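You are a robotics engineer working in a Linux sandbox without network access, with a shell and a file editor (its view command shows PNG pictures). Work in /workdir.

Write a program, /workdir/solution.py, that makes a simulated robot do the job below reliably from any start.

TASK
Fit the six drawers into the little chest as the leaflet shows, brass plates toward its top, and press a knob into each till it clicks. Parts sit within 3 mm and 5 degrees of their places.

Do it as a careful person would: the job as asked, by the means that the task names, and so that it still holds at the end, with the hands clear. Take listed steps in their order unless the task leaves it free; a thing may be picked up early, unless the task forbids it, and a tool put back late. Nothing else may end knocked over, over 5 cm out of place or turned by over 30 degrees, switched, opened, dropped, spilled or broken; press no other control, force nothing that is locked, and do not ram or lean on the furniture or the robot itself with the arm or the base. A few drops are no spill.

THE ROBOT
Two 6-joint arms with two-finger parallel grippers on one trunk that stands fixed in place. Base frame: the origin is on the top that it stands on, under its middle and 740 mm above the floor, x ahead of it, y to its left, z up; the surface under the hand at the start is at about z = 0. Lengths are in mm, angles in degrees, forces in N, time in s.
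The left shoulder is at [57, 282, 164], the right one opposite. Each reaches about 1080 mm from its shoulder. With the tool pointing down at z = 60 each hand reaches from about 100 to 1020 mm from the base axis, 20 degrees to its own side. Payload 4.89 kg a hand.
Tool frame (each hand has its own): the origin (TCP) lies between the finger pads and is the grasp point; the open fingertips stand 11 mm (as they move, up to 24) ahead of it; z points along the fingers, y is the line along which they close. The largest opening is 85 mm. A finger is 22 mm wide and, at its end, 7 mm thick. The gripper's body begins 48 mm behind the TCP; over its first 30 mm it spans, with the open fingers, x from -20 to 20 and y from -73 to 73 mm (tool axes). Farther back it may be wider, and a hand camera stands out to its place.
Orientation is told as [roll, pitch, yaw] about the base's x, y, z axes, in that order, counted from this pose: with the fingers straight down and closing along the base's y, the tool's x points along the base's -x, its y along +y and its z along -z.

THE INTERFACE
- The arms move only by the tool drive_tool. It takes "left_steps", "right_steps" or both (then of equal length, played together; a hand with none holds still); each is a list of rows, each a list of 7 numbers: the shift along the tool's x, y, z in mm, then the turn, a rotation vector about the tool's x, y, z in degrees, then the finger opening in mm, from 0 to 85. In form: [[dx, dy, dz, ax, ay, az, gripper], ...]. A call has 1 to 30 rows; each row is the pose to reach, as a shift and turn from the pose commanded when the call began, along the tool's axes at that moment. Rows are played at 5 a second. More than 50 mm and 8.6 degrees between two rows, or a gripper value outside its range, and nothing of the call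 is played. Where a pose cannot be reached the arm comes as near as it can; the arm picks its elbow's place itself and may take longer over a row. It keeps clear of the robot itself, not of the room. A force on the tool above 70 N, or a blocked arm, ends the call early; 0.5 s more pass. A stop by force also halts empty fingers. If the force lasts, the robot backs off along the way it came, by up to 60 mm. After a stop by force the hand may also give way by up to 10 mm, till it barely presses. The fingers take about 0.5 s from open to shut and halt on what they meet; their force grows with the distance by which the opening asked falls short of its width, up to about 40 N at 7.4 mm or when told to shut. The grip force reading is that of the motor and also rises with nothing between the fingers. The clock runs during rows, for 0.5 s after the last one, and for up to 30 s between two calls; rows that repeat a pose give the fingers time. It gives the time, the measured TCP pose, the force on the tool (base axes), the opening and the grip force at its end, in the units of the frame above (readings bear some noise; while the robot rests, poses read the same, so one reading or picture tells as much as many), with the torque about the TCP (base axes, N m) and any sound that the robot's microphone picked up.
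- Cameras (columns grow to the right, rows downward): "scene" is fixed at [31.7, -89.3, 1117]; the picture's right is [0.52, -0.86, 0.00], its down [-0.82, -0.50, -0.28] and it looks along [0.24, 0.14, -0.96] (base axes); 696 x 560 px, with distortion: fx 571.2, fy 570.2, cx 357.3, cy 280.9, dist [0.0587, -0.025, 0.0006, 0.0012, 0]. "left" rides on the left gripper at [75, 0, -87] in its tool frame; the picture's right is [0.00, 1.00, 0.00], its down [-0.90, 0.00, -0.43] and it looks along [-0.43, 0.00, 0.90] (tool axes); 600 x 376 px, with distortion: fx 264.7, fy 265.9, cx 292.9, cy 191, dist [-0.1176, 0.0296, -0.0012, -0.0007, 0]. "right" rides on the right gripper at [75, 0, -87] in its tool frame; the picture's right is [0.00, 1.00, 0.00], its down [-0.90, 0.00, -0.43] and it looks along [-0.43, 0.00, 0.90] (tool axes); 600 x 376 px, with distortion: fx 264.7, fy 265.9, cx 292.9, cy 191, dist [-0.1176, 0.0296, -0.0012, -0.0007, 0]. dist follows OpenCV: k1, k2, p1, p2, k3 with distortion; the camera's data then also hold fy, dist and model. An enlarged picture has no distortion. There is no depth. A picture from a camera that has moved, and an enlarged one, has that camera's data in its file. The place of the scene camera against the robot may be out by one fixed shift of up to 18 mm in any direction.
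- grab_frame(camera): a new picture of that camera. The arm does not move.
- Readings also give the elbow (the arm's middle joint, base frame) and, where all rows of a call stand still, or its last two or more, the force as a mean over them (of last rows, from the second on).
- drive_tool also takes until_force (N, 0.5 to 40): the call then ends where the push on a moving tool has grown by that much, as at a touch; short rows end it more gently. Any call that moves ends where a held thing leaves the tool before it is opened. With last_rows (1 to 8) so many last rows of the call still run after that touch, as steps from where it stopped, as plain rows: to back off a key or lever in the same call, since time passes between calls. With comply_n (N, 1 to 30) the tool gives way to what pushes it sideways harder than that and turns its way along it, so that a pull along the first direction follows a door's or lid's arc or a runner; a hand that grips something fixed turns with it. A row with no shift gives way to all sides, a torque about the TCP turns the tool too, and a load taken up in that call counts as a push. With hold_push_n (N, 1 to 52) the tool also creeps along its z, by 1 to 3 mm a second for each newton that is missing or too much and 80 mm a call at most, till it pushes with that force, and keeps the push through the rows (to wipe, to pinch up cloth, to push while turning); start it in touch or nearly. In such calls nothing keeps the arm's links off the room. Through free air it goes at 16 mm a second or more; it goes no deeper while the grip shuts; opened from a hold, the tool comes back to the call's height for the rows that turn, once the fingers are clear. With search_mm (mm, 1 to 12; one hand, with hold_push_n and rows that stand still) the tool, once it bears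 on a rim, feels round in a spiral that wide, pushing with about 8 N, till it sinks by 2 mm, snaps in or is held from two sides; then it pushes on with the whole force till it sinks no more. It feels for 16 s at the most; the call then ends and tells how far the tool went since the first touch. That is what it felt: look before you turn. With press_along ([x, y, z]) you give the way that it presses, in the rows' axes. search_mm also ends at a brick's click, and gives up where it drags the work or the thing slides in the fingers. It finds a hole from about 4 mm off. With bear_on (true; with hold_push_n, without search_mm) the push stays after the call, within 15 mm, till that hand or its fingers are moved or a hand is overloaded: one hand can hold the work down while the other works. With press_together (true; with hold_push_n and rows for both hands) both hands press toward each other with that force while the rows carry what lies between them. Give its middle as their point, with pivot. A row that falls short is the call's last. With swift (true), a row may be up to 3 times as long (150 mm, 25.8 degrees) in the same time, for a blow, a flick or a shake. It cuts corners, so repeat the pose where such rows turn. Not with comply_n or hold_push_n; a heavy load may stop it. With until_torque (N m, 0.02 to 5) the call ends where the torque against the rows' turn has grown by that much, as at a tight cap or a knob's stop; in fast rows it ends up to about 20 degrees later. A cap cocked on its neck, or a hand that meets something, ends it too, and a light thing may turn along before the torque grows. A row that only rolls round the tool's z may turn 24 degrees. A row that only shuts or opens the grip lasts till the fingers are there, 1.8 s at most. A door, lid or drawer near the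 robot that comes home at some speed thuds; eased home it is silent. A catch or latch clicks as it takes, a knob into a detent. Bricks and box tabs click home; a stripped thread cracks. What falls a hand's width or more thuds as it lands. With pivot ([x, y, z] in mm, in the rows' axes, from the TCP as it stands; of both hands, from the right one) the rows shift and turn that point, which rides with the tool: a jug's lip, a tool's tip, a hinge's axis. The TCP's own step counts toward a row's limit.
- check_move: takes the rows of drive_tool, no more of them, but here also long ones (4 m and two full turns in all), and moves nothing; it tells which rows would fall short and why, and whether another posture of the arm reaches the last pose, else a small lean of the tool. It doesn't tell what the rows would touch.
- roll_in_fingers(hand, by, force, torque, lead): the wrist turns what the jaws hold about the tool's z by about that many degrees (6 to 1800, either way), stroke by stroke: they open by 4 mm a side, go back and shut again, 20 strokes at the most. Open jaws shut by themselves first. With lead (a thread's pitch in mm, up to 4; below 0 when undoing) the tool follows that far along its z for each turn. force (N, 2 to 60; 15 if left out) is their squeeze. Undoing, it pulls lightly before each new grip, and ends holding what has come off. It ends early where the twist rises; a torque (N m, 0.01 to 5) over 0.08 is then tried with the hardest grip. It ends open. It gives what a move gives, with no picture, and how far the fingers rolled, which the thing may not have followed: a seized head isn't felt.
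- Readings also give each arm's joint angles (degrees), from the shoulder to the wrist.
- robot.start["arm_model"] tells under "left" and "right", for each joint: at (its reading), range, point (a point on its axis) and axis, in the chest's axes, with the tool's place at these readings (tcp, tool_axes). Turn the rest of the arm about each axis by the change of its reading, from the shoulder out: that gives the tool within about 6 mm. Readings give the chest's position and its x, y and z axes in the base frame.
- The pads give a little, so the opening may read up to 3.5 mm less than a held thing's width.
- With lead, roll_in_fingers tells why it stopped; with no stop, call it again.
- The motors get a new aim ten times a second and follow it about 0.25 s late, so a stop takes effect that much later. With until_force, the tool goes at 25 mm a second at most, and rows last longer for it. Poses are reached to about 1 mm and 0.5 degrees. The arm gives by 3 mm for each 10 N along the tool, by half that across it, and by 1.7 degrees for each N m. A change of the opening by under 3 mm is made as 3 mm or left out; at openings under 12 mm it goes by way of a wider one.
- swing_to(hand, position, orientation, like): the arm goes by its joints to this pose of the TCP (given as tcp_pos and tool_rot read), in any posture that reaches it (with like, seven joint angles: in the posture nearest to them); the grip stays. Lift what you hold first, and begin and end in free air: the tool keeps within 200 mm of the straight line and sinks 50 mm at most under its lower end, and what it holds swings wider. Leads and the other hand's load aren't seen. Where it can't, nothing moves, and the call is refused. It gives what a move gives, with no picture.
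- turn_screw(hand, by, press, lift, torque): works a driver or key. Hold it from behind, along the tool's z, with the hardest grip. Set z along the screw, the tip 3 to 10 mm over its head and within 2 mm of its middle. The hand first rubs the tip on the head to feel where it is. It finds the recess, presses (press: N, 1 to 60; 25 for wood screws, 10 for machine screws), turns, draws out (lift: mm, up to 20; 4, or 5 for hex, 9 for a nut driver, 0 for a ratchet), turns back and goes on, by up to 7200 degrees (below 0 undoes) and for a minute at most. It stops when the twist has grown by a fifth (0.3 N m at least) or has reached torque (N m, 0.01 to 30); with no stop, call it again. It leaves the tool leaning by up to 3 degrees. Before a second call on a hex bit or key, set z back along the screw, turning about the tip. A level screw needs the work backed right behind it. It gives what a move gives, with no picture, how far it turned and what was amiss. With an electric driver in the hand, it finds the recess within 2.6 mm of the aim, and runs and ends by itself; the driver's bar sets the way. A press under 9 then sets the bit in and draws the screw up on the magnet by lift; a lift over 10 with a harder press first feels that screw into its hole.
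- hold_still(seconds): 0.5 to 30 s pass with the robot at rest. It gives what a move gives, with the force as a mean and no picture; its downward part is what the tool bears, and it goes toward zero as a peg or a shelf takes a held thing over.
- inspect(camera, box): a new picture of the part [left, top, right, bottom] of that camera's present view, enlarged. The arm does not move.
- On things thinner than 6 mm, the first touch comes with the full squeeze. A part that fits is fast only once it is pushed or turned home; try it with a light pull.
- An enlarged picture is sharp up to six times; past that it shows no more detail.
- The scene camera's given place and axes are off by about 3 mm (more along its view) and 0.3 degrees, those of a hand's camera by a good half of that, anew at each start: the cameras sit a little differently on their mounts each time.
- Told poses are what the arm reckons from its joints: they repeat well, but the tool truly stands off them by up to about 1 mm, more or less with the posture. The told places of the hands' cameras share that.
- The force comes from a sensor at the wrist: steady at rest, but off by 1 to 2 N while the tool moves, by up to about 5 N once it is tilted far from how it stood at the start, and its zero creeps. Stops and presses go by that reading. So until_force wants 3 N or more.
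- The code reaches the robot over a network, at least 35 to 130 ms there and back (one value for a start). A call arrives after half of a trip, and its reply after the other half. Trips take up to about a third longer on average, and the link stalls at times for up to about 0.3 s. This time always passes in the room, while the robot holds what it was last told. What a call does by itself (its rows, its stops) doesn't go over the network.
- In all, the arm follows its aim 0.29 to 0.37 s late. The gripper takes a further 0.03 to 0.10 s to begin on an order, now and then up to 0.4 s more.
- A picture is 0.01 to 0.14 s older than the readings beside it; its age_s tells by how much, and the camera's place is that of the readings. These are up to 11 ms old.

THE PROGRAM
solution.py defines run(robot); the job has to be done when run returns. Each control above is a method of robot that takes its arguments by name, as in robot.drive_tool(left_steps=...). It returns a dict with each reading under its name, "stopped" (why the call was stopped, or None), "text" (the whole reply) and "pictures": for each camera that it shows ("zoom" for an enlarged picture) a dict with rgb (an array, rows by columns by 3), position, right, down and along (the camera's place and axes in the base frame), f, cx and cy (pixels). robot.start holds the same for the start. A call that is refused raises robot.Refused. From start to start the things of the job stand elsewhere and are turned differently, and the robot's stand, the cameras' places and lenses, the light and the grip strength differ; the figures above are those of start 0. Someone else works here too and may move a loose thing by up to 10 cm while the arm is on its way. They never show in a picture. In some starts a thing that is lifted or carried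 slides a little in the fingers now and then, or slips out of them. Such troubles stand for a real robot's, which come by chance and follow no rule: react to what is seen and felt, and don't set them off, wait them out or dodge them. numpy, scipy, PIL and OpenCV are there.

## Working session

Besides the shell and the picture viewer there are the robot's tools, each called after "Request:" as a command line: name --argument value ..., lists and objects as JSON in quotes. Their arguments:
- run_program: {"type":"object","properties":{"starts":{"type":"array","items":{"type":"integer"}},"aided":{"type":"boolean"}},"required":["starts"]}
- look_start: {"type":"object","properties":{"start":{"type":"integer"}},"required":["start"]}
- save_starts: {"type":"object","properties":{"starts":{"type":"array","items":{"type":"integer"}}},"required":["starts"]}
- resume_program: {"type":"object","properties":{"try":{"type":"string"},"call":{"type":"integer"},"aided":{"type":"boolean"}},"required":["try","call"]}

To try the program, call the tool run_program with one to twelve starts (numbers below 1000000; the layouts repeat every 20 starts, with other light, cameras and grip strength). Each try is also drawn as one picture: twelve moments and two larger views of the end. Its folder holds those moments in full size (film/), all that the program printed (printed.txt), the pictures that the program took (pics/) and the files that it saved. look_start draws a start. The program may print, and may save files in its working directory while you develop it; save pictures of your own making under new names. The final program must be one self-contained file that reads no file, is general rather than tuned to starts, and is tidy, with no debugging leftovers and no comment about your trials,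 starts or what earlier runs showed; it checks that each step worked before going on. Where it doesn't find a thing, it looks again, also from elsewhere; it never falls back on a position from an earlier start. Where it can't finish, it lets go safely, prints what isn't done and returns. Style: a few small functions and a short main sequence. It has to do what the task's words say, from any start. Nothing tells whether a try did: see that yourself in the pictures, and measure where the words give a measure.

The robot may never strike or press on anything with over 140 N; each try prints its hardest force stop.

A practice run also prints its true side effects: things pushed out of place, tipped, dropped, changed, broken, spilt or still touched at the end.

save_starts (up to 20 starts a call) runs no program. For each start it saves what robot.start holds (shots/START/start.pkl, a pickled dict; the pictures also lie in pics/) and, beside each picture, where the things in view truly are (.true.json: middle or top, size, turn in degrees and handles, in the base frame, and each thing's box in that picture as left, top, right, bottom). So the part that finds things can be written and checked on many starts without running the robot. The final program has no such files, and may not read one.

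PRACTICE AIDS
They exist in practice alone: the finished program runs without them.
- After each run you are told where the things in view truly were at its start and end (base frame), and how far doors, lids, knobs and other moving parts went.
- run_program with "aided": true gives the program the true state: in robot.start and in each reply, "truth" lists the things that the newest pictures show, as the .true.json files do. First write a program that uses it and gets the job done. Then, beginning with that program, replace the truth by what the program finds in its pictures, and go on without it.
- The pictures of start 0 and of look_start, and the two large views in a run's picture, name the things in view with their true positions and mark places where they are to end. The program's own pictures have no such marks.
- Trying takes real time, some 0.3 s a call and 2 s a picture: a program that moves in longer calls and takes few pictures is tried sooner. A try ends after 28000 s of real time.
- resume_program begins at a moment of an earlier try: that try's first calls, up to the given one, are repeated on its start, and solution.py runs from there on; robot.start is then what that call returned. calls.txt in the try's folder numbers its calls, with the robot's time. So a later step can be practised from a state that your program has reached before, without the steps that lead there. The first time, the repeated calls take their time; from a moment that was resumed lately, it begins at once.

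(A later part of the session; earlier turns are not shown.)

Request:
run_program --starts '[0]' --aided true

```text
start 0: the program ran to its end; ended at 56 s after 74 calls; force stops 0; side effects: none; picture: runs/004_start0/film.png
truly, at the start (base frame, mm): small red drawer middle [413.0, -174.0, 51.0], turned 68.0 degrees; small yellow drawer middle [306.0, 323.0, 51.0], turned 154.0 degrees; small green drawer middle [344.0, -323.0, 51.0], turned -52.0 degrees; small blue drawer middle [370.0, 62.0, 51.0], turned 177.0 degrees; small purple drawer middle [309.0, 577.0, 24.0], turned 42.0 degrees; small pink drawer middle [382.0, -11.0, 51.0], turned 97.0 degrees; small wooden knob middle [215.0, 275.0, 33.0], turned -90.0 degrees; small wooden knob middle [215.0, 345.0, 33.0], turned -90.0 degrees; small wooden knob middle [215.0, 415.0, 33.0], turned -90.0 degrees; small wooden knob middle [215.0, -125.0, 33.0], turned -90.0 degrees; small wooden knob middle [215.0, -195.0, 33.0], turned -90.0 degrees; small wooden knob middle [215.0, -265.0, 33.0], turned -90.0 degrees; chest leaflet middle [610.0, 75.0, 133.0], turned -90.0 degrees; little chest middle [246.0, 75.0, 54.0], turned -90.0 degrees; chest carrying board middle [325.0, 75.0, 14.0], turned -90.0 degrees
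truly, at the end (base frame, mm): small red drawer middle [413.0, -174.0, 51.0], turned 68.0 degrees; small yellow drawer middle [306.0, 323.0, 51.0], turned 154.0 degrees; small green drawer middle [344.0, -323.0, 51.0], turned -52.0 degrees; small blue drawer middle [370.0, 62.0, 51.0], turned 177.0 degrees; small purple drawer middle [309.0, 577.0, 24.0], turned 42.0 degrees; small pink drawer middle [382.0, -11.0, 51.0], turned 97.0 degrees; small wooden knob middle [215.0, 275.0, 33.0], turned -90.0 degrees; small wooden knob middle [215.0, 345.0, 33.0], turned -90.0 degrees; small wooden knob middle [215.0, 415.0, 33.0], turned -90.0 degrees; small wooden knob middle [215.0, -125.0, 33.0], turned -90.0 degrees; small wooden knob middle [215.0, -195.0, 33.0], turned -90.0 degrees; small wooden knob middle [215.0, -265.0, 33.0], turned -90.0 degrees; little chest middle [246.0, 75.0, 54.0], turned -90.0 degrees; chest carrying board middle [325.0, 75.0, 14.0], turned -90.0 degrees; chest leaflet middle [610.0, 75.0, 133.0], turned -90.0 degrees
t: row 1 (row 1: the arm would meet the other arm; short by 83.0 mm and 16.0 degrees; no clear posture reaches the last pose from here; it does with the tool turned by [30.0, 0.0, 0.0] degrees about the base axes) ['stopped', 'text', 'right hand would fall short', 'truth', 'pictures']
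[264, 498, 100] right -90 right hand would fall short: row 1 (row 1: the arm would meet the other arm; short by 83.0 mm and 16.0 degrees; no clear posture reaches the last pose from here; it does with the tool turned by [30.0, 0.0, 0.0] degrees about the base axes) ['stopped', 'text', 'right hand would fall short', 'truth', 'pictures']
[215, -365, 58] left 0 left hand would fall short: row 1 (row 1: the arm would meet the other arm; short by 527.0 mm and 0.0 degrees; no clear posture reaches the last pose from here; it does with the tool turned by [-21.0, -21.0, 0.0] degrees about the base axes) ['stopped', 'text', 'left hand would fall short', 'truth', 'pictures']
[215, -365, 58] left 90 left hand would fall short: row 1 (row 1: the arm would meet the other arm; short by 527.0 mm and 57.0 degrees; no clear posture reaches the last pose from here) ['stopped', 'text', 'left hand would fall short', 'truth', 'pictures']
[215, -365, 58] left -90 left hand would fall short: row 1 (row 1: the arm would meet the other arm; short by 527.0 mm and 57.0 degrees; no clear posture reaches the last pose from here) ['stopped', 'text', 'left hand would fall short', 'truth', 'pictures']
[215, -365, 58] right 0 right hand would fall short: row 1 (row 1: the arm would meet the robot's body; short by 96.0 mm and 0.0 degrees; no clear posture reaches the last pose from here; it does with the tool turned by [-21.0, 21.0, 0.0] degrees about the base axes) ['stopped', 'text', 'right hand would fall short', 'truth', 'pictures']
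[215, -365, 58] right 90 right hand would fall short: row 1 (row 1: the arm would meet the robot's body; short by 74.0 mm and 15.0 degrees; no clear posture reaches the last pose from here; it does with the tool turned by [-11.0, 11.0, 0.0] degrees about the base axes) ['stopped', 'text', 'right hand would fall short', 'truth', 'pictures']
[215, -365, 58] right -90 right hand would fall short: row 1 (row 1: the arm would meet the robot's body; short by 72.0 mm and 15.0 degrees; no clear posture reaches the last pose from here; it does with the tool turned by [-11.0, 11.0, 0.0] degrees about the base axes) ['stopped', 'text', 'right hand would fall short', 'truth', 'pictures']
```

```bash
cd /workdir; cut -c1-330 runs/004_start0/printed.txt
```

```text
left go [400 400 350] -> [400.  399.6 349.8] [-0.2, -0.1, 0.0] F [-0.1  0.3  0.4] open 85.2 0.0 stop None [] t 1.6 1.4
right go [300  40 200] -> [299.5  39.6 199.9] [-0.2, 0.0, 0.0] F [-0.3  0.4  0.4] open 85.2 0.1 stop None [] t 4.0 2.4
[0, 0, 0, 0, 0, 0] 1 [299.8  39.5 200.1] [ 0.3 -0.1  0.2] [0.0, 0.0, 0.0] 5.0
[0, 0, 0, 0, 0, 0] 3 [299.8  39.6 200.1] [0.  0.1 0. ] [0.0, 0.0, 0.0] 6.5
[0.3, 0, 0, 0, 0, 0] 1 [299.8  39.5 200.1] [ 0.  -0.1  0. ] [0.0, 0.0, 0.0] 7.5
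[0.3, 0, 0, 0, 0, 0] 1 [299.5  40.6 200.2] [-0.3  1.1  0.1] [0.0, 0.0, 0.0] 8.5
[0.3, 0, 0, 0, 0, 0] 1 [299.5  40.6 200.2] [0. 0. 0.] [0.0, 0.0, 0.0] 9.5
[0.3, 0, 0, 0, 0, 0] 1 [298.6  40.  200. ] [-0.9 -0.6 -0.2] [0.0, 0.0, 0.0] 10.5
[0.3, 0, 0, 0, 0, 0] 1 [298.7  40.  200. ] [0.1 0.  0. ] [0.0, 0.0, 0.0] 11.5
[0.3, 0, 0, 0, 0, 0] 1 [298.7  40.  200. ] [0. 0. 0.] [0.0, 0.0, 0.0] 12.5
[0, -0.1, 0, 0, 0, 0] 1 [298.6  40.  200. ] [-0.1  0.   0. ] [0.0, 0.0, 0.0] 13.6
[0, -0.1, 0, 0, 0, 0] 1 [298.6  40.  200. ] [0. 0. 0.] [0.0, 0.0, 0.0] 14.6
[0, -0.1, 0, 0, 0, 0] 1 [298.6  40.  200. ] [0. 0. 0.] [0.0, 0.0, 0.0] 15.7
[0, -0.1, 0, 0, 0, 0] 1 [298.7  40.  200. ] [0.1 0.  0. ] [0.0, 0.0, 0.0] 16.7
[0, -0.1, 0, 0, 0, 0] 1 [298.7  40.  200. ] [0. 0. 0.] [0.0, 0.0, 0.0] 17.7
[0, -0.1, 0, 0, 0, 0] 1 [298.6  40.  200. ] [-0.1  0.   0. ] [0.0, 0.0, 0.0] 18.7
[0, 0, 10, 0, 0, 0] 1 [298.   39.5 190.5] [-0.6 -0.5 -9.5] [0.0, 0.0, 0.0] 19.7
[0, 0, 10, 0, 0, 0] 1 [298.   39.8 180.6] [ 0.   0.3 -9.9] [0.0, 0.0, 0.0] 20.7
[0, 0, 10, 0, 0, 0] 1 [298.   39.8 170.7] [ 0.   0.  -9.9] [0.0, 0.0, 0.0] 21.7
[0, 0, 10, 0, 0, 0] 1 [297.8  39.6 160.1] [ -0.2  -0.2 -10.6] [0.0, 0.0, 0.0] 22.8
[0, 0, -10, 0, 0, 0] 4 [298.2  39.7 169.8] [0.4 0.1 9.7] [0.0, 0.0, 0.0] 24.4
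[0, 0, -10, 0, 0, 0] 4 [297.9  39.5 180.3] [-0.3 -0.2 10.5] [0.0, 0.0, 0.0] 26.0
[0, 0, -10, 0, 0, 0] 4 [298.   39.7 190.5] [ 0.1  0.2 10.2] [0.0, 0.0, 0.0] 27.6
[0, 0, -10, 0, 0, 0] 4 [298.1  39.7 200. ] [0.1 0.  9.5] [0.0, 0.0, 0.0] 29.2
[0, 1, 0, 0, 0, 0] 4 [298.3  40.7 199.9] [ 0.2  1.  -0.1] [0.0, 0.0, 0.0] 30.8
[0, 1, 0, 0, 0, 0] 4 [298.   41.4 199.7] [-0.3  0.7 -0.2] [0.0, 0.0, 0.0] 32.4
[0, 1, 0, 0, 0, 0] 4 [298.6  42.  199.9] [0.6 0.6 0.2] [0.0, 0.0, 0.0] 34.1
[0, 1, 0, 0, 0, 0] 4 [298.1  42.9 199.9] [-0.5  0.9  0. ] [0.0, 0.0, 0.0] 35.7
[0, 0, 0, 0, 0, 0.3] 1 [298.1  42.9 200. ] [0.  0.  0.1] [0.0, 0.0, 0.0] 36.7
[0, 0, 0, 0, 0, 0.3] 1 [298.1  42.9 199.9] [ 0.   0.  -0.1] [0.0, 0.0, -0.5] 37.7
[0, 0, 0, 0, 0, 0.3] 1 [298.1  42.9 199.9] [0. 0. 0.] [0.0, 0.0, -1.0] 38.7
[0, 0, 0, 0, 0, 0.3] 1 [298.1  42.9 199.9] [0. 0. 0.] [0.0, 0.0, -1.0] 39.7
[0, 0, 3, 0, 0, 0] 1 [298.3  42.8 197.8] [ 0.2 -0.1 -2.1] [0.0, 0.0, -1.0] 40.8
[0, 0, 3, 0, 0, 0] 1 [298.3  42.9 194.5] [ 0.   0.1 -3.3] [0.0, 0.0, -1.0] 41.8
[0, 0, 3, 0, 0, 0] 1 [298.   43.  191.4] [-0.3  0.1 -3.1] [0.0, 0.0, -1.0] 42.8
[0, 0, 3, 0, 0, 0] 1 [298.1  43.  188.2] [ 0.1  0.  -3.2] [0.0, 0.0, -1.0] 43.8
[0, 2, 0, 0, 0, 0] 1 [298.1  45.2 188.4] [0.  2.2 0.2] [0.0, 0.0, -1.0] 44.8
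[0, 2, 0, 0, 0, 0] 1 [297.9  47.8 188.3] [-0.2  2.6 -0.1] [0.0, 0.0, -1.0] 45.8
[0, 2, 0, 0, 0, 0] 1 [298.2  49.  188.3] [0.3 1.2 0. ] [0.0, 0.0, -1.0] 46.9
[0, 2, 0, 0, 0, 0] 1 [298.2  51.7 188.1] [ 0.   2.7 -0.2] [0.0, 0.0, -1.0] 47.9
[0, -2, 0, 0, 0, 0] 1 [298.2  49.2 188.1] [ 0.  -2.5  0. ] [0.0, 0.0, -1.0] 48.9
[0, -2, 0, 0, 0, 0] 1 [298.   47.1 188.1] [-0.2 -2.1  0. ] [0.0, 0.0, -1.0] 50.1
[0, -2, 0, 0, 0, 0] 1 [297.7  45.9 188. ] [-0.3 -1.2 -0.1] [0.0, 0.0, -1.0] 51.1
[0, -2, 0, 0, 0, 0] 1 [298.1  43.4 188. ] [ 0.4 -2.5  0. ] [0.0, 0.0, -1.0] 52.1
[215, 415, 58] left 0 left hand would fall short: row 1 (row 1: the arm would meet the robot's body; short by 69.0 mm and 0.0 degrees; no clear posture reaches the last pose from here; it does with the tool turned by [0.0, 30.0, 0.0] degrees about the base axes) ['stopped', 'text', 'left hand would fall short', 'truth', 'picture
[215, 415, 58] left 90 left hand would fall short: row 1 (row 1: the arm would meet the robot's body; short by 84.0 mm and 21.0 degrees; no clear posture reaches the last pose from here; it does with the tool turned by [0.0, 30.0, 0.0] degrees about the base axes) ['stopped', 'text', 'left hand would fall short', 'truth', 'pictu
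[215, 415, 58] left -90 left hand would fall short: row 1 (row 1: the arm would meet the robot's body; short by 102.0 mm and 27.0 degrees; no clear posture reaches the last pose from here; it does with the tool turned by [0.0, 30.0, 0.0] degrees about the base axes) ['stopped', 'text', 'left hand would fall short', 'truth', 'pic
[215, 415, 58] right 0 right hand would fall short: row 1 (row 1: the arm would meet the other arm; short by 197.0 mm and 0.0 degrees; no clear posture reaches the last pose from here; it does with the tool turned by [21.0, 21.0, 0.0] degrees about the base axes) ['stopped', 'text', 'right hand would fall short', 'truth', 'pictu
[215, 415, 58] right 90 right hand would fall short: row 1 (row 1: the arm would meet the other arm; short by 191.0 mm and 43.0 degrees; no clear posture reaches the last pose from here; it does with the tool turned by [21.0, 21.0, 0.0] degrees about the base axes) ['stopped', 'text', 'right hand would fall short', 'truth', 'pic
[215, 415, 58] right -90 right hand would fall short: row 1 (row 1: the arm would meet the other arm; short by 151.0 mm and 33.0 degrees; no clear posture reaches the last pose from here; it does with the tool turned by [21.0, 21.0, 0.0] degrees about the base axes) ['stopped', 'text', 'right hand would fall short', 'truth', 'pi
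[215, 345, 58] left 0 left hand would fall short: row 1 (row 1: the arm would meet the robot's body; short by 78.0 mm and 0.0 degrees; no clear posture reaches the last pose from here; it does with the tool turned by [0.0, 30.0, 0.0] degrees about the base axes) ['stopped', 'text', 'left hand would fall short', 'truth', 'picture
[215, 345, 58] left 90 left hand would fall short: row 1 (row 1: the arm would meet the robot's body; short by 60.0 mm and 15.0 degrees; no clear posture reaches the last pose from here; it does with the tool turned by [11.0, 11.0, 0.0] degrees about the base axes) ['stopped', 'text', 'left hand would fall short', 'truth', 'pict
[215, 345, 58] left -90 left hand would fall short: row 1 (row 1: the arm would meet the robot's body; short by 90.0 mm and 23.0 degrees; no clear posture reaches the last pose from here; it does with the tool turned by [11.0, 11.0, 0.0] degrees about the base axes) ['stopped', 'text', 'left hand would fall short', 'truth', 'pic
[215, 345, 58] right 0 right hand would fall short: row 1 (row 1: the arm would meet the other arm; short by 142.0 mm and 0.0 degrees; no clear posture reaches the last pose from here; it does with the tool turned by [0.0, 30.0, 0.0] degrees about the base axes) ['stopped', 'text', 'right hand would fall short', 'truth', 'pictur
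[215, 345, 58] right 90 right hand would fall short: row 1 (row 1: the arm would meet the other arm; short by 141.0 mm and 38.0 degrees; no clear posture reaches the last pose from here) ['stopped', 'text', 'right hand would fall short', 'truth', 'pictures']
[215, 345, 58] right -90 right hand would fall short: row 1 (row 1: the arm would meet the other arm; short by 100.0 mm and 26.0 degrees; no clear posture reaches the last pose from here) ['stopped', 'text', 'right hand would fall short', 'truth', 'pictures']
[215, 275, 58] left 0 left hand would fall short: row 1 (row 1: the arm would meet the robot's body; short by 50.0 mm and 0.0 degrees; no clear posture reaches the last pose from here; it does with the tool turned by [0.0, 15.0, 0.0] degrees about the base axes) ['stopped', 'text', 'left hand would fall short', 'truth', 'picture
[215, 275, 58] left 90 left hand would fall short: row 1 (row 1: the arm would meet the robot's body; short by 6.0 mm and 1.0 degrees; no clear posture reaches the last pose from here; it does with the tool turned by [0.0, 15.0, 0.0] degrees about the base axes) ['stopped', 'text', 'left hand would fall short', 'truth', 'picture
[215, 275, 58] left -90 left hand would fall short: row 1 (row 1: the arm would meet the robot's body; short by 6.0 mm and 1.0 degrees; no clear posture reaches the last pose from here; it does with the tool turned by [0.0, 15.0, 0.0] degrees about the base axes) ['stopped', 'text', 'left hand would fall short', 'truth', 'pictur
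[215, 275, 58] right 0 right hand would fall short: row 1 (row 1: the arm would meet the other arm; short by 85.0 mm and 0.0 degrees; no clear posture reaches the last pose from here) ['stopped', 'text', 'right hand would fall short', 'truth', 'pictures']
[215, 275, 58] right 90 right hand would fall short: row 1 (row 1: the arm would meet the other arm; short by 83.0 mm and 27.0 degrees; no clear posture reaches the last pose from here) ['stopped', 'text', 'right hand would fall short', 'truth', 'pictures']
[215, 275, 58] right -90 right hand would fall short: row 1 (row 1: the arm would meet the other arm; short by 50.0 mm and 16.0 degrees; no clear posture reaches the last pose from here) ['stopped', 'text', 'right hand would fall short', 'truth', 'pictures']
[264, 498, 100] left 0 every row is in reach ['stopped', 'text', 'every row is in reach', 'truth', 'pictures']
[264, 498, 100] left 90 every row is in reach ['stopped', 'text', 'every row is in reach', 'truth', 'pictures']
[264, 498, 100] left -90 every row is in reach ['stopped', 'text', 'every row is in reach', 'truth', 'pictures']
[264, 498, 100] right 0 right hand would fall short: row 1 (row 1: the arm would meet the other arm; short by 83.0 mm and 0.0 degrees; no clear posture reaches the last pose from here; it does with the tool turned by [30.0, 0.0, 0.0] degrees about the base axes) ['stopped', 'text', 'right hand would fall short', 'truth', 'pictur
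[264, 498, 100] right 90 right hand would fall short: row 1 (row 1: the arm would meet the other arm; short by 83.0 mm and 16.0 degrees; no clear posture reaches the last pose from here; it does with the tool turned by [30.0, 0.0, 0.0] degrees about the base axes) ['stopped', 'text', 'right hand would fall short', 'truth', 'pict
[264, 498, 100] right -90 right hand would fall short: row 1 (row 1: the arm would meet the other arm; short by 83.0 mm and 16.0 degrees; no clear posture reaches the last pose from here; it does with the tool turned by [30.0, 0.0, 0.0] degrees about the base axes) ['stopped', 'text', 'right hand would fall short', 'truth', 'pic
[215, -365, 58] left 0 left hand would fall short: row 1 (row 1: the arm would meet the other arm; short by 527.0 mm and 0.0 degrees; no clear posture reaches the last pose from here; it does with the tool turned by [-21.0, -21.0, 0.0] degrees about the base axes) ['stopped', 'text', 'left hand would fall short', 'truth', 'pictu
[215, -365, 58] left 90 left hand would fall short: row 1 (row 1: the arm would meet the other arm; short by 527.0 mm and 57.0 degrees; no clear posture reaches the last pose from here) ['stopped', 'text', 'left hand would fall short', 'truth', 'pictures']
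[215, -365, 58] left -90 left hand would fall short: row 1 (row 1: the arm would meet the other arm; short by 527.0 mm and 57.0 degrees; no clear posture reaches the last pose from here) ['stopped', 'text', 'left hand would fall short', 'truth', 'pictures']
[215, -365, 58] right 0 right hand would fall short: row 1 (row 1: the arm would meet the robot's body; short by 96.0 mm and 0.0 degrees; no clear posture reaches the last pose from here; it does with the tool turned by [-21.0, 21.0, 0.0] degrees about the base axes) ['stopped', 'text', 'right hand would fall short', 'truth', 'p
[215, -365, 58] right 90 right hand would fall short: row 1 (row 1: the arm would meet the robot's body; short by 74.0 mm and 15.0 degrees; no clear posture reaches the last pose from here; it does with the tool turned by [-11.0, 11.0, 0.0] degrees about the base axes) ['stopped', 'text', 'right hand would fall short', 'truth', 
[215, -365, 58] right -90 right hand would fall short: row 1 (row 1: the arm would meet the robot's body; short by 72.0 mm and 15.0 degrees; no clear posture reaches the last pose from here; it does with the tool turned by [-11.0, 11.0, 0.0] degrees about the base axes) ['stopped', 'text', 'right hand would fall short', 'truth',
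```

```bash
cd /workdir && cat > dev/base1.py <<'EOF'
import numpy as np, cv2, pickle, time
from scipy.spatial.transform import Rotation
DOWN = np.diag([-1.0, 1.0, -1.0])
def rot(axis, d): return Rotation.from_euler(axis, d, degrees=True).as_matrix()
def rotvec(R): return Rotation.from_matrix(R).as_rotvec(degrees=True)
def turned(v): return Rotation.from_rotvec(v, degrees=True).as_matrix()
def frame(p=(0,0,0), R=np.eye(3)):
    T=np.eye(4); T[:3,:3]=R; T[:3,3]=p; return T
def tool(p, yaw=0, lean=0): return frame(p, rot('z',yaw)@rot('y',lean)@DOWN)
def shifted(T,d): return frame(T[:3,3]+d,T[:3,:3])
def apply(T,P): return np.asarray(P,float)@T[:3,:3].T+T[:3,3]
inv=np.linalg.inv
def wrap(a): return (a+180)%360-180
class Hand:
    def __init__(s,robot,side):
        s.robot,s.side=robot,side
        s.base=np.array(robot.start['arm_model'][side]['point'][0][:2])
        s.read(robot.start); s.aim=s.pose.copy(); s.n=1; s.grip=85.
        c=robot.start['pictures'][side]; s.lens={k:c[k] for k in('f','fy','cx','cy','dist')}
        s.mount=inv(s.pose)@frame(c['position'],Rotation.from_matrix(np.c_[c['right'],c['down'],c['along']]).as_matrix())
    def read(s,r):
        s.r=r; s.pose=frame(r[s.side+'_tcp_pos'],rot('xyz',r[s.side+'_tool_rot'])@DOWN)
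        s.opening=r[s.side+'_opening']; s.force=np.array(r[s.side+'_ft_force'])
    def split(s,T):
        q=Rotation.from_matrix(T[:3,:3]@DOWN).as_quat(); yaw=np.degrees(2*np.arctan2(q[2],q[3]))
        d=T[:2,3]-T[:2,2]*142-s.base
        head=np.degrees(np.arctan2(d[1],d[0])+np.sign(s.base[1])*np.arcsin(min(1,11/np.hypot(*d))))
        yaw=head+wrap(yaw-head)
        return np.r_[T[:3,3],yaw,rotvec(rot('z',-yaw)@T[:3,:3]@DOWN)]
    def path(s,goals,step,turn):
        out=[]; a=s.split(s.aim)
        for g in goals:
            b=s.split(g); d=b-a
            n=int(np.ceil(max(1e-6,np.linalg.norm(d[:3])/step,(abs(d[3])+np.linalg.norm(d[4:]))/turn)))
            for k in range(1,n+1):
                v=a+d*k/n; out.append(frame(v[:3],rot('z',v[3])@turned(v[4:])@DOWN))
            a=b
        return out
    def rows(s,poses):
        return [[*map(float,(D:=inv(s.aim)@T)[:3,3]),*map(float,rotvec(D[:3,:3])),float(s.grip)] for T in poses]
    def can(s,*goals):
        r=s.robot.check_move(**{s.side+'_steps':s.rows(s.path(goals,2000,80))})
        return 'every row is in reach' in r, r['text']
    def drive(s,poses,**kw):
        r=s.robot.drive_tool(**{s.side+'_steps':s.rows(poses)},**kw); s.read(r)
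        err=inv(poses[-1])@s.pose
        if r['stopped'] or 'hold_push_n' in kw or np.linalg.norm(err[:3,3])>2.5: s.aim,s.n=s.pose.copy(),1
        else:
            s.n=min(s.n+1,6); s.aim=poses[-1]@frame(err[:3,3]/s.n,turned(rotvec(err[:3,:3])/s.n))
        extra=[l for l in r['text'].split('\n') if not l.startswith(('left_','right_','chest ','clock',s.side+' joints'))]
        print(s.side[0],np.round(poses[-1][:3,3],1),'->',s.pose[:3,3],r[s.side+'_tool_rot'],'F',s.force,'o',s.opening,r[s.side+'_grip_force'],'t',r['clock'],extra or '')
        return r
    def move(s,*goals,grip=None,step=45,hold=0,**kw):
        if grip is not None: s.grip=grip
        P=s.path(goals,step,8.3); P+=[P[-1]]*hold
        while P:
            r=s.drive(P[:30],**kw); P=P[30:]
            if r['stopped']: break
        return r
    def jaws(s,g):
        s.grip=g; return s.drive([s.aim])
    def pixel(s,P):
        d=apply(inv(s.pose@s.mount),P); L=s.lens
        u,_=cv2.projectPoints(d.reshape(-1,3),np.zeros(3),np.zeros(3),np.array([[L['f'],0,L['cx']],[0,L['fy'],L['cy']],[0,0,1]]),np.array(L['dist']))
        return u.reshape(-1,2),d
    def zoom(s,P,half):
        u,d=s.pixel(P); u=u[0]; h=np.clip(half*s.lens['f']/d[2],31,188); w=min(300,h*1.59)
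        x=np.clip(u[0],w,600-w); y=np.clip(u[1],h,376-h)
        z=s.robot.inspect(camera=s.side,box=[int(x-w),int(y-h),int(x+w),int(y+h)])
        p=z['pictures']['zoom']; p['tool']=s.pose.copy(); p['opening']=s.opening; p['side']=s.side; p['truth']=z.get('truth'); return p
    def grab(s):
        z=s.robot.grab_frame(camera=s.side); p=z['pictures'][s.side]; p['tool']=s.pose.copy(); p['opening']=s.opening; p['side']=s.side; p['truth']=z.get('truth'); return p
    def facing(s,P,dist,yaw=0,lean=25):
        T=tool((0,0,0),yaw,lean); C=T@s.mount
        return shifted(T,np.array(P)-C[:3,2]*dist-C[:3,3])
def save(name,r):
    pickle.dump(r,open(name+'.pkl','wb'))
EOF
cat dev/base1.py > solution.py; cat >> solution.py <<'EOF'
def run(robot):
    A=Hand(robot,'right'); L=Hand(robot,'left'); V={}
    L.move(tool([400,520,350]))
    C=[246,75,87]
    for i,(yaw,lean) in enumerate([(0,25),(90,25),(180,25),(-90,25),(0,0),(90,0),(180,0),(-90,0)]):
        T=A.facing(C,220,yaw,lean); ok,t=A.can(T); print(t)
        if ok: A.move(T); V['chest%d'%i]=A.zoom(C,90)
    D=np.array([413,-174,87.])
    A.move(tool([400,-100,250]))
    for i,(yaw,lean) in enumerate([(-22,25),(68,0),(158,0),(-22,-20),(-22,0)]):
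        T=A.facing(D-[0,0,20],200,yaw,lean); A.move(T); V['drawer%d'%i]=A.zoom(D-[0,0,20],55)
    A.move(tool(D+[0,0,60],-22),grip=70)
    A.move(tool(D+[0,0,13],-22),until_force=8)
    A.jaws(0); V['held0']=A.zoom(D-[0,0,20],50)
    A.move(tool(D+[0,0,130],-22)); V['held1']=A.zoom(A.pose[:3,3]-[0,0,33],50); V['heldraw']=A.grab()
    A.move(tool([400,-50,260],0)); P=A.pose[:3,3]-[0,0,45]
    L.move(L.facing(P,230,-90,-62)); V['side0']=L.zoom(P,50)
    for k,y in enumerate((90,180,-90)):
        A.move(tool([400,-50,260],y)); V['side%d'%(k+1)]=L.zoom(P,50)
    V['hand']=L.grab()
    L.move(L.facing(P+[0,0,120],400,-90,-62)); V['hand1']=L.grab()
    A.move(tool([400,-50,260],0)); V['hand2']=L.grab()
    save('geo',V)
EOF
```

```text
(no output)
```

Request:
run_program --starts '[0]' --aided true

```text
start 0: the program ran to its end; ended at 81 s after 54 calls; force stops 0; side effects: none; picture: runs/005_start0/film.png
truly, at the start (base frame, mm): small red drawer middle [413.0, -174.0, 51.0], turned 68.0 degrees; small yellow drawer middle [306.0, 323.0, 51.0], turned 154.0 degrees; small green drawer middle [344.0, -323.0, 51.0], turned -52.0 degrees; small blue drawer middle [370.0, 62.0, 51.0], turned 177.0 degrees; small purple drawer middle [309.0, 577.0, 24.0], turned 42.0 degrees; small pink drawer middle [382.0, -11.0, 51.0], turned 97.0 degrees; small wooden knob middle [215.0, 275.0, 33.0], turned -90.0 degrees; small wooden knob middle [215.0, 345.0, 33.0], turned -90.0 degrees; small wooden knob middle [215.0, 415.0, 33.0], turned -90.0 degrees; small wooden knob middle [215.0, -125.0, 33.0], turned -90.0 degrees; small wooden knob middle [215.0, -195.0, 33.0], turned -90.0 degrees; small wooden knob middle [215.0, -265.0, 33.0],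 turned -90.0 degrees; chest leaflet middle [610.0, 75.0, 133.0], turned -90.0 degrees; little chest middle [246.0, 75.0, 54.0], turned -90.0 degrees; chest carrying board middle [325.0, 75.0, 14.0], turned -90.0 degrees
truly, at the end (base frame, mm): small red drawer middle [490.0, 108.0, 39.0], turned 178.0 degrees; small yellow drawer middle [306.0, 323.0, 51.0], turned 154.0 degrees; small green drawer middle [344.0, -323.0, 51.0], turned -52.0 degrees; small blue drawer middle [370.0, 62.0, 51.0], turned 177.0 degrees; small purple drawer middle [309.0, 577.0, 24.0], turned 42.0 degrees; small pink drawer middle [381.0, -11.0, 51.0], turned 97.0 degrees; small wooden knob middle [215.0, 275.0, 33.0], turned -90.0 degrees; small wooden knob middle [215.0, 345.0, 33.0], turned -90.0 degrees; small wooden knob middle [215.0, 415.0, 33.0], turned -90.0 degrees; small wooden knob middle [215.0, -125.0, 33.0], turned -90.0 degrees; small wooden knob middle [215.0, -195.0, 33.0], turned -90.0 degrees; small wooden knob middle [215.0, -265.0, 33.0], turned -90.0 degrees; little chest middle [246.0, 75.0, 54.0], turned -90.0 degrees; chest carrying board middle [325.0, 75.0, 14.0], turned -90.0 degrees; chest leaflet middle [610.0, 75.0, 133.0], turned -90.0 degrees
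st pose)
every row is in reach
r [227.1  75.  197.7] -> [226.8  75.3 197.9] [-0.1, -0.1, 0.0] F [-0.3  0.3 -0.3] o 85.2 0.1 t 17.6 
every row is in reach
r [246.   56.1 197.7] -> [246.2  56.2 197.7] [0.0, 0.1, 90.1] F [0.  0.8 0. ] o 85.2 0.0 t 20.9 
every row is in reach
r [264.9  75.  197.7] -> [264.8  75.2 197.2] [0.2, -0.2, 179.8] F [-0.1  0.3 -0.2] o 85.2 0.0 t 24.2 
right hand would fall short: row 3, 4 (row 3: joint 6 at its end (1 is at the shoulder); short by 1.0 mm and 107.0 degrees; another posture of the arm reaches the last pose)
r [ 400. -100.  250.] -> [ 400.1 -100.2  250.1] [0.0, -0.2, 0.1] F [-0.8  0.4 -0.3] o 85.2 0.0 t 29.7 
r [ 440.6 -185.1  155.3] -> [ 440.3 -185.3  154.7] [0.4, 25.0, -21.9] F [-0.5 -0.3 -0.3] o 85.2 0.0 t 31.8 
r [ 409.1 -183.6  159.6] -> [ 408.9 -183.8  159.6] [0.0, -0.1, 67.9] F [ 0.5  0.2 -0.2] o 85.2 0.0 t 35.5 
r [ 422.6 -177.9  159.6] -> [ 422.8 -177.6  159.7] [0.2, -0.2, 158.1] F [-0.2 -0.3 -0.5] o 85.2 0.1 t 38.7 
r [ 374.6 -158.5  150.5] -> [ 374.2 -158.5  150.2] [0.1, -19.9, -21.9] F [0.6 0.  0. ] o 85.2 0.1 t 44.6 
r [ 403.4 -170.1  159.6] -> [ 403.8 -170.1  160.2] [0.0, 0.0, -22.1] F [-0.5  0.3 -0.2] o 85.2 0.0 t 46.3 
r [ 413. -174.  147.] -> [ 412.9 -173.8  146.5] [0.0, 0.1, -22.1] F [-0.6  0.6  0.5] o 70.0 0.0 t 48.2 
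r [ 413. -174.  100.] -> [ 413.  -174.1   99.9] [0.0, 0.1, -22.1] F [-0.2  0.7  0.7] o 70.0 0.1 t 50.9 
r [ 413. -174.  100.] -> [ 412.9 -174.1  100. ] [0.0, 0.0, -22.1] F [-0.3  0.5  0.6] o 57.1 39.5 t 52.8 
r [ 413. -174.  217.] -> [ 412.9 -173.6  217. ] [0.0, 0.0, -22.1] F [ 0.1  0.4 -1. ] o 57.1 40.0 t 54.3 
r [400. -50. 260.] -> [399.6 -50.1 259.9] [-0.2, 0.1, 0.1] F [-0.3 -0.1 -0.1] o 4.8 4.2 t 56.3 ['stopped in row 3 (right hand): the held thing left the tool; the commanded pose is now the measured one']
l [399.2  67.  251.1] -> [399.3  67.4 250.4] [0.3, -61.9, -90.2] F [-0.9  0.3  1.1] o 85.2 0.0 t 60.9 
r [400. -50. 260.] -> [399.6 -50.1 259.6] [-0.1, 0.0, 90.0] F [-0.2  0.  -0.2] o 0.0 29.9 t 64.1 
r [400. -50. 260.] -> [400.  -49.8 259.9] [0.0, -0.1, 179.9] F [ 0.3  0.1 -0.2] o 0.0 30.5 t 67.2 
r [400. -50. 260.] -> [400.1 -50.  260.1] [0.0, -0.2, -65.4] F [0.  0.1 0.2] o 0.0 30.0 t 74.2 
r [400. -50. 260.] -> [400.1 -50.  260.1] [-0.1, 0.1, -90.2] F [0.1 0.2 0. ] o 0.0 30.0 t 75.6 
l [399.1 236.8 378.9] -> [399.1 236.3 378.1] [0.2, -62.0, -90.0] F [-0.6  0.2  1.1] o 85.2 0.0 t 77.8 
r [400. -50. 260.] -> [400.1 -50.  259.8] [0.0, 0.1, 0.1] F [ 0.1  0.5 -0.2] o 0.0 29.9 t 80.9
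```

```bash
cd /workdir; ls runs/005_start0/; cat > dev/vsheet.py <<'EOF'
import sys,pickle,cv2,numpy as np
def sheet(ims,cols,out='/tmp/a.png',labels=None,maxw=1800):
    w=max(i.shape[1] for i in ims); h=max(i.shape[0] for i in ims); rows=(len(ims)+cols-1)//cols
    S=np.zeros((h*rows,w*cols,3),np.uint8)
    for k,i in enumerate(ims):
        y,x=(k//cols)*h,(k%cols)*w; S[y:y+i.shape[0],x:x+i.shape[1]]=i if i.ndim==3 else i[...,None]
        if labels: cv2.putText(S,str(labels[k]),(x+5,y+22),0,0.7,(0,255,255),2)
    if S.shape[1]>maxw: S=cv2.resize(S,(maxw,int(S.shape[0]*maxw/S.shape[1])),interpolation=cv2.INTER_AREA)
    cv2.imwrite(out,S[...,::-1])
if __name__=='__main__':
    V=pickle.load(open(sys.argv[1],'rb')); ks=sys.argv[3:] or list(V)
    sheet([V[k]['rgb'] for k in ks],int(sys.argv[2]),labels=ks)
EOF
python3 dev/vsheet.py runs/005_start0/geo.pkl 3 drawer1 drawer2 drawer3 held0 held1 heldraw side0 side1 hand1
```

```text
calls.txt
film
film.png
geo.pkl
pics
printed.txt
solution.py
```

View /tmp/a.png

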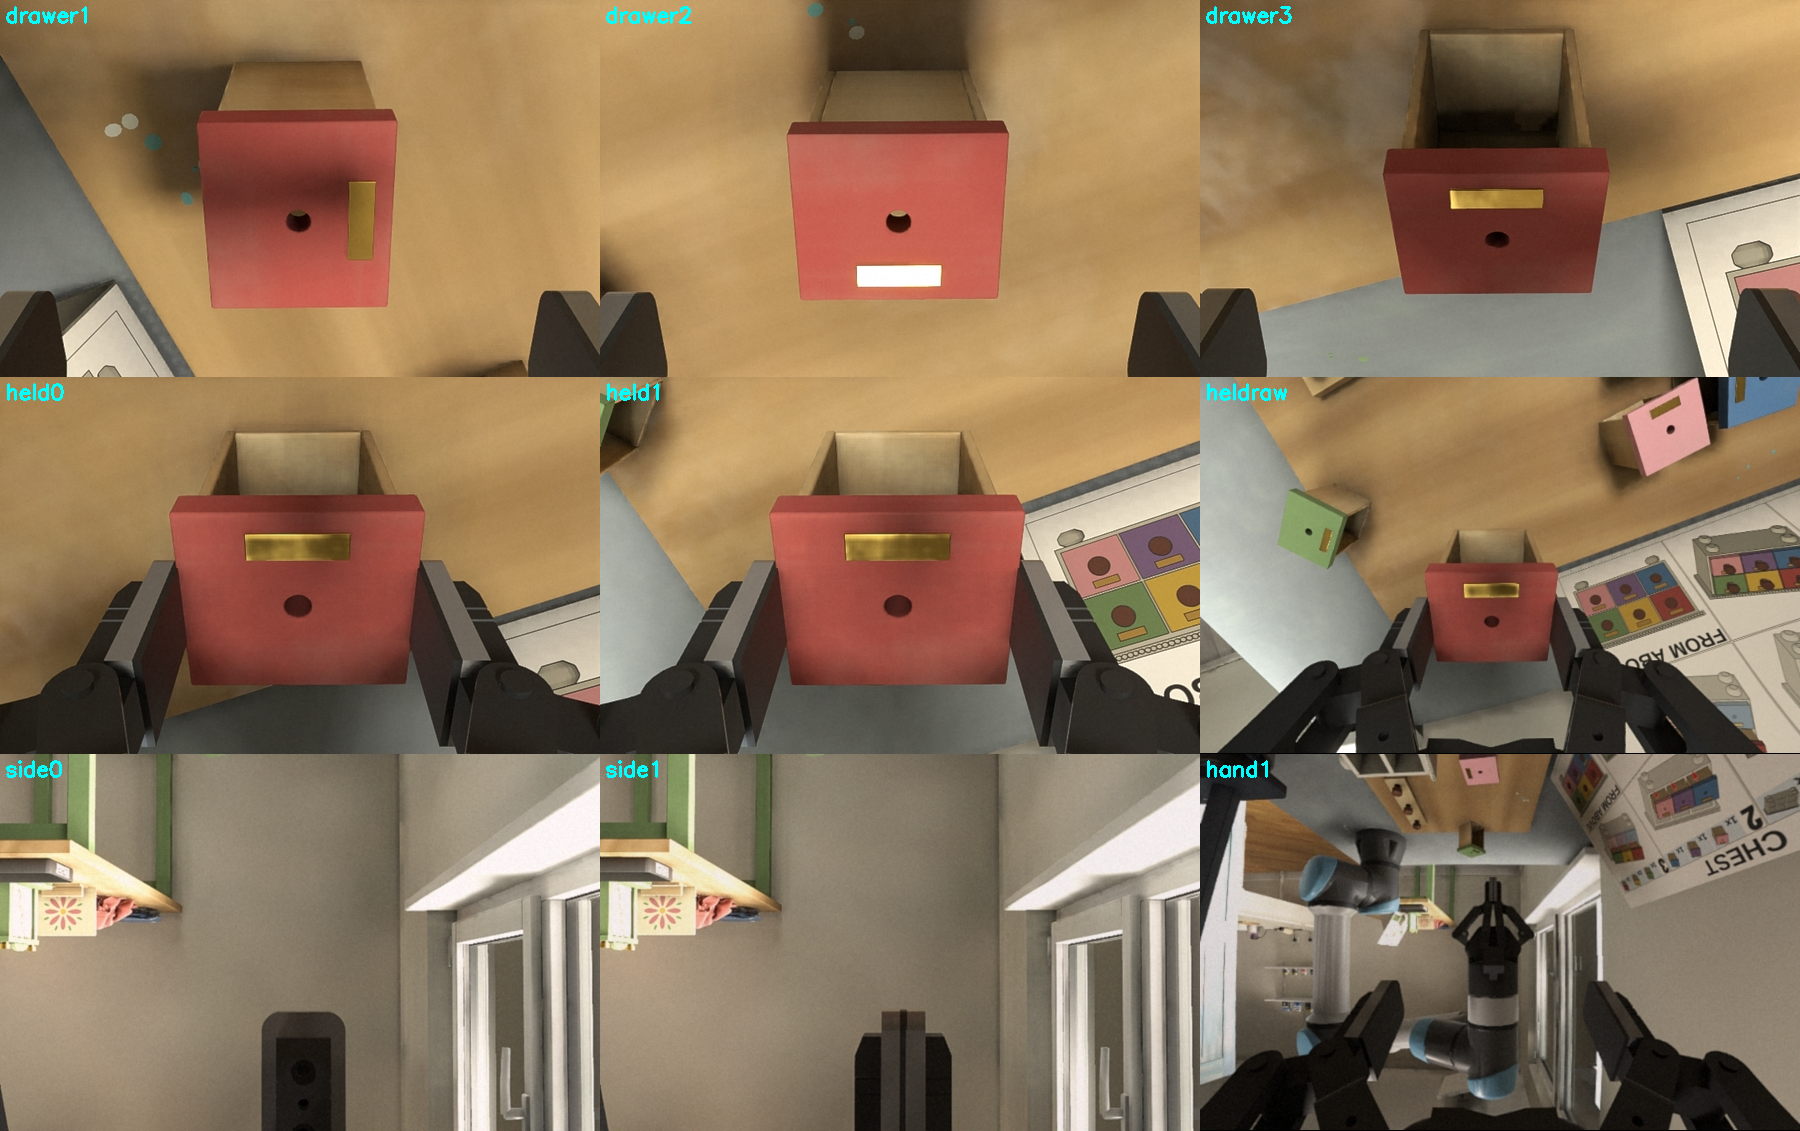

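```bash
cd /workdir; cat dev/base1.py > solution.py; cat >> solution.py <<'EOF'
def run(robot):
    A=Hand(robot,'right'); L=Hand(robot,'left'); V={}
    L.move(tool([400,520,350]))
    D=np.array([413,-174,87.])
    A.move(tool([400,-100,250]))
    A.move(tool(D+[0,0,60],-22),grip=70)
    A.move(tool(D+[0,0,13],-22),until_force=8)
    A.jaws(0); V['held0']=A.zoom(D-[0,0,20],50)
    A.move(tool(D+[0,0,130],-22)); V['held1']=A.zoom(A.pose[:3,3]-[0,0,33],50)
    r=A.move(tool([400,-50,260],0)); P=A.pose[:3,3]-[0,0,45]
    if r['stopped']: return
    L.move(L.facing(P,230,-90,-62)); V['side0']=L.zoom(P,50)
    for k,y in enumerate((90,180,-90)):
        r=A.move(tool([400,-50,260],y)); V['side%d'%(k+1)]=L.zoom(P,50)
    L.move(L.facing(P+[0,0,120],400,-90,-62)); V['hand1']=L.grab()
    A.move(tool([400,-50,260],0)); V['hand2']=L.grab()
    save('geo',V)
EOF
```

```text
(no output)
```

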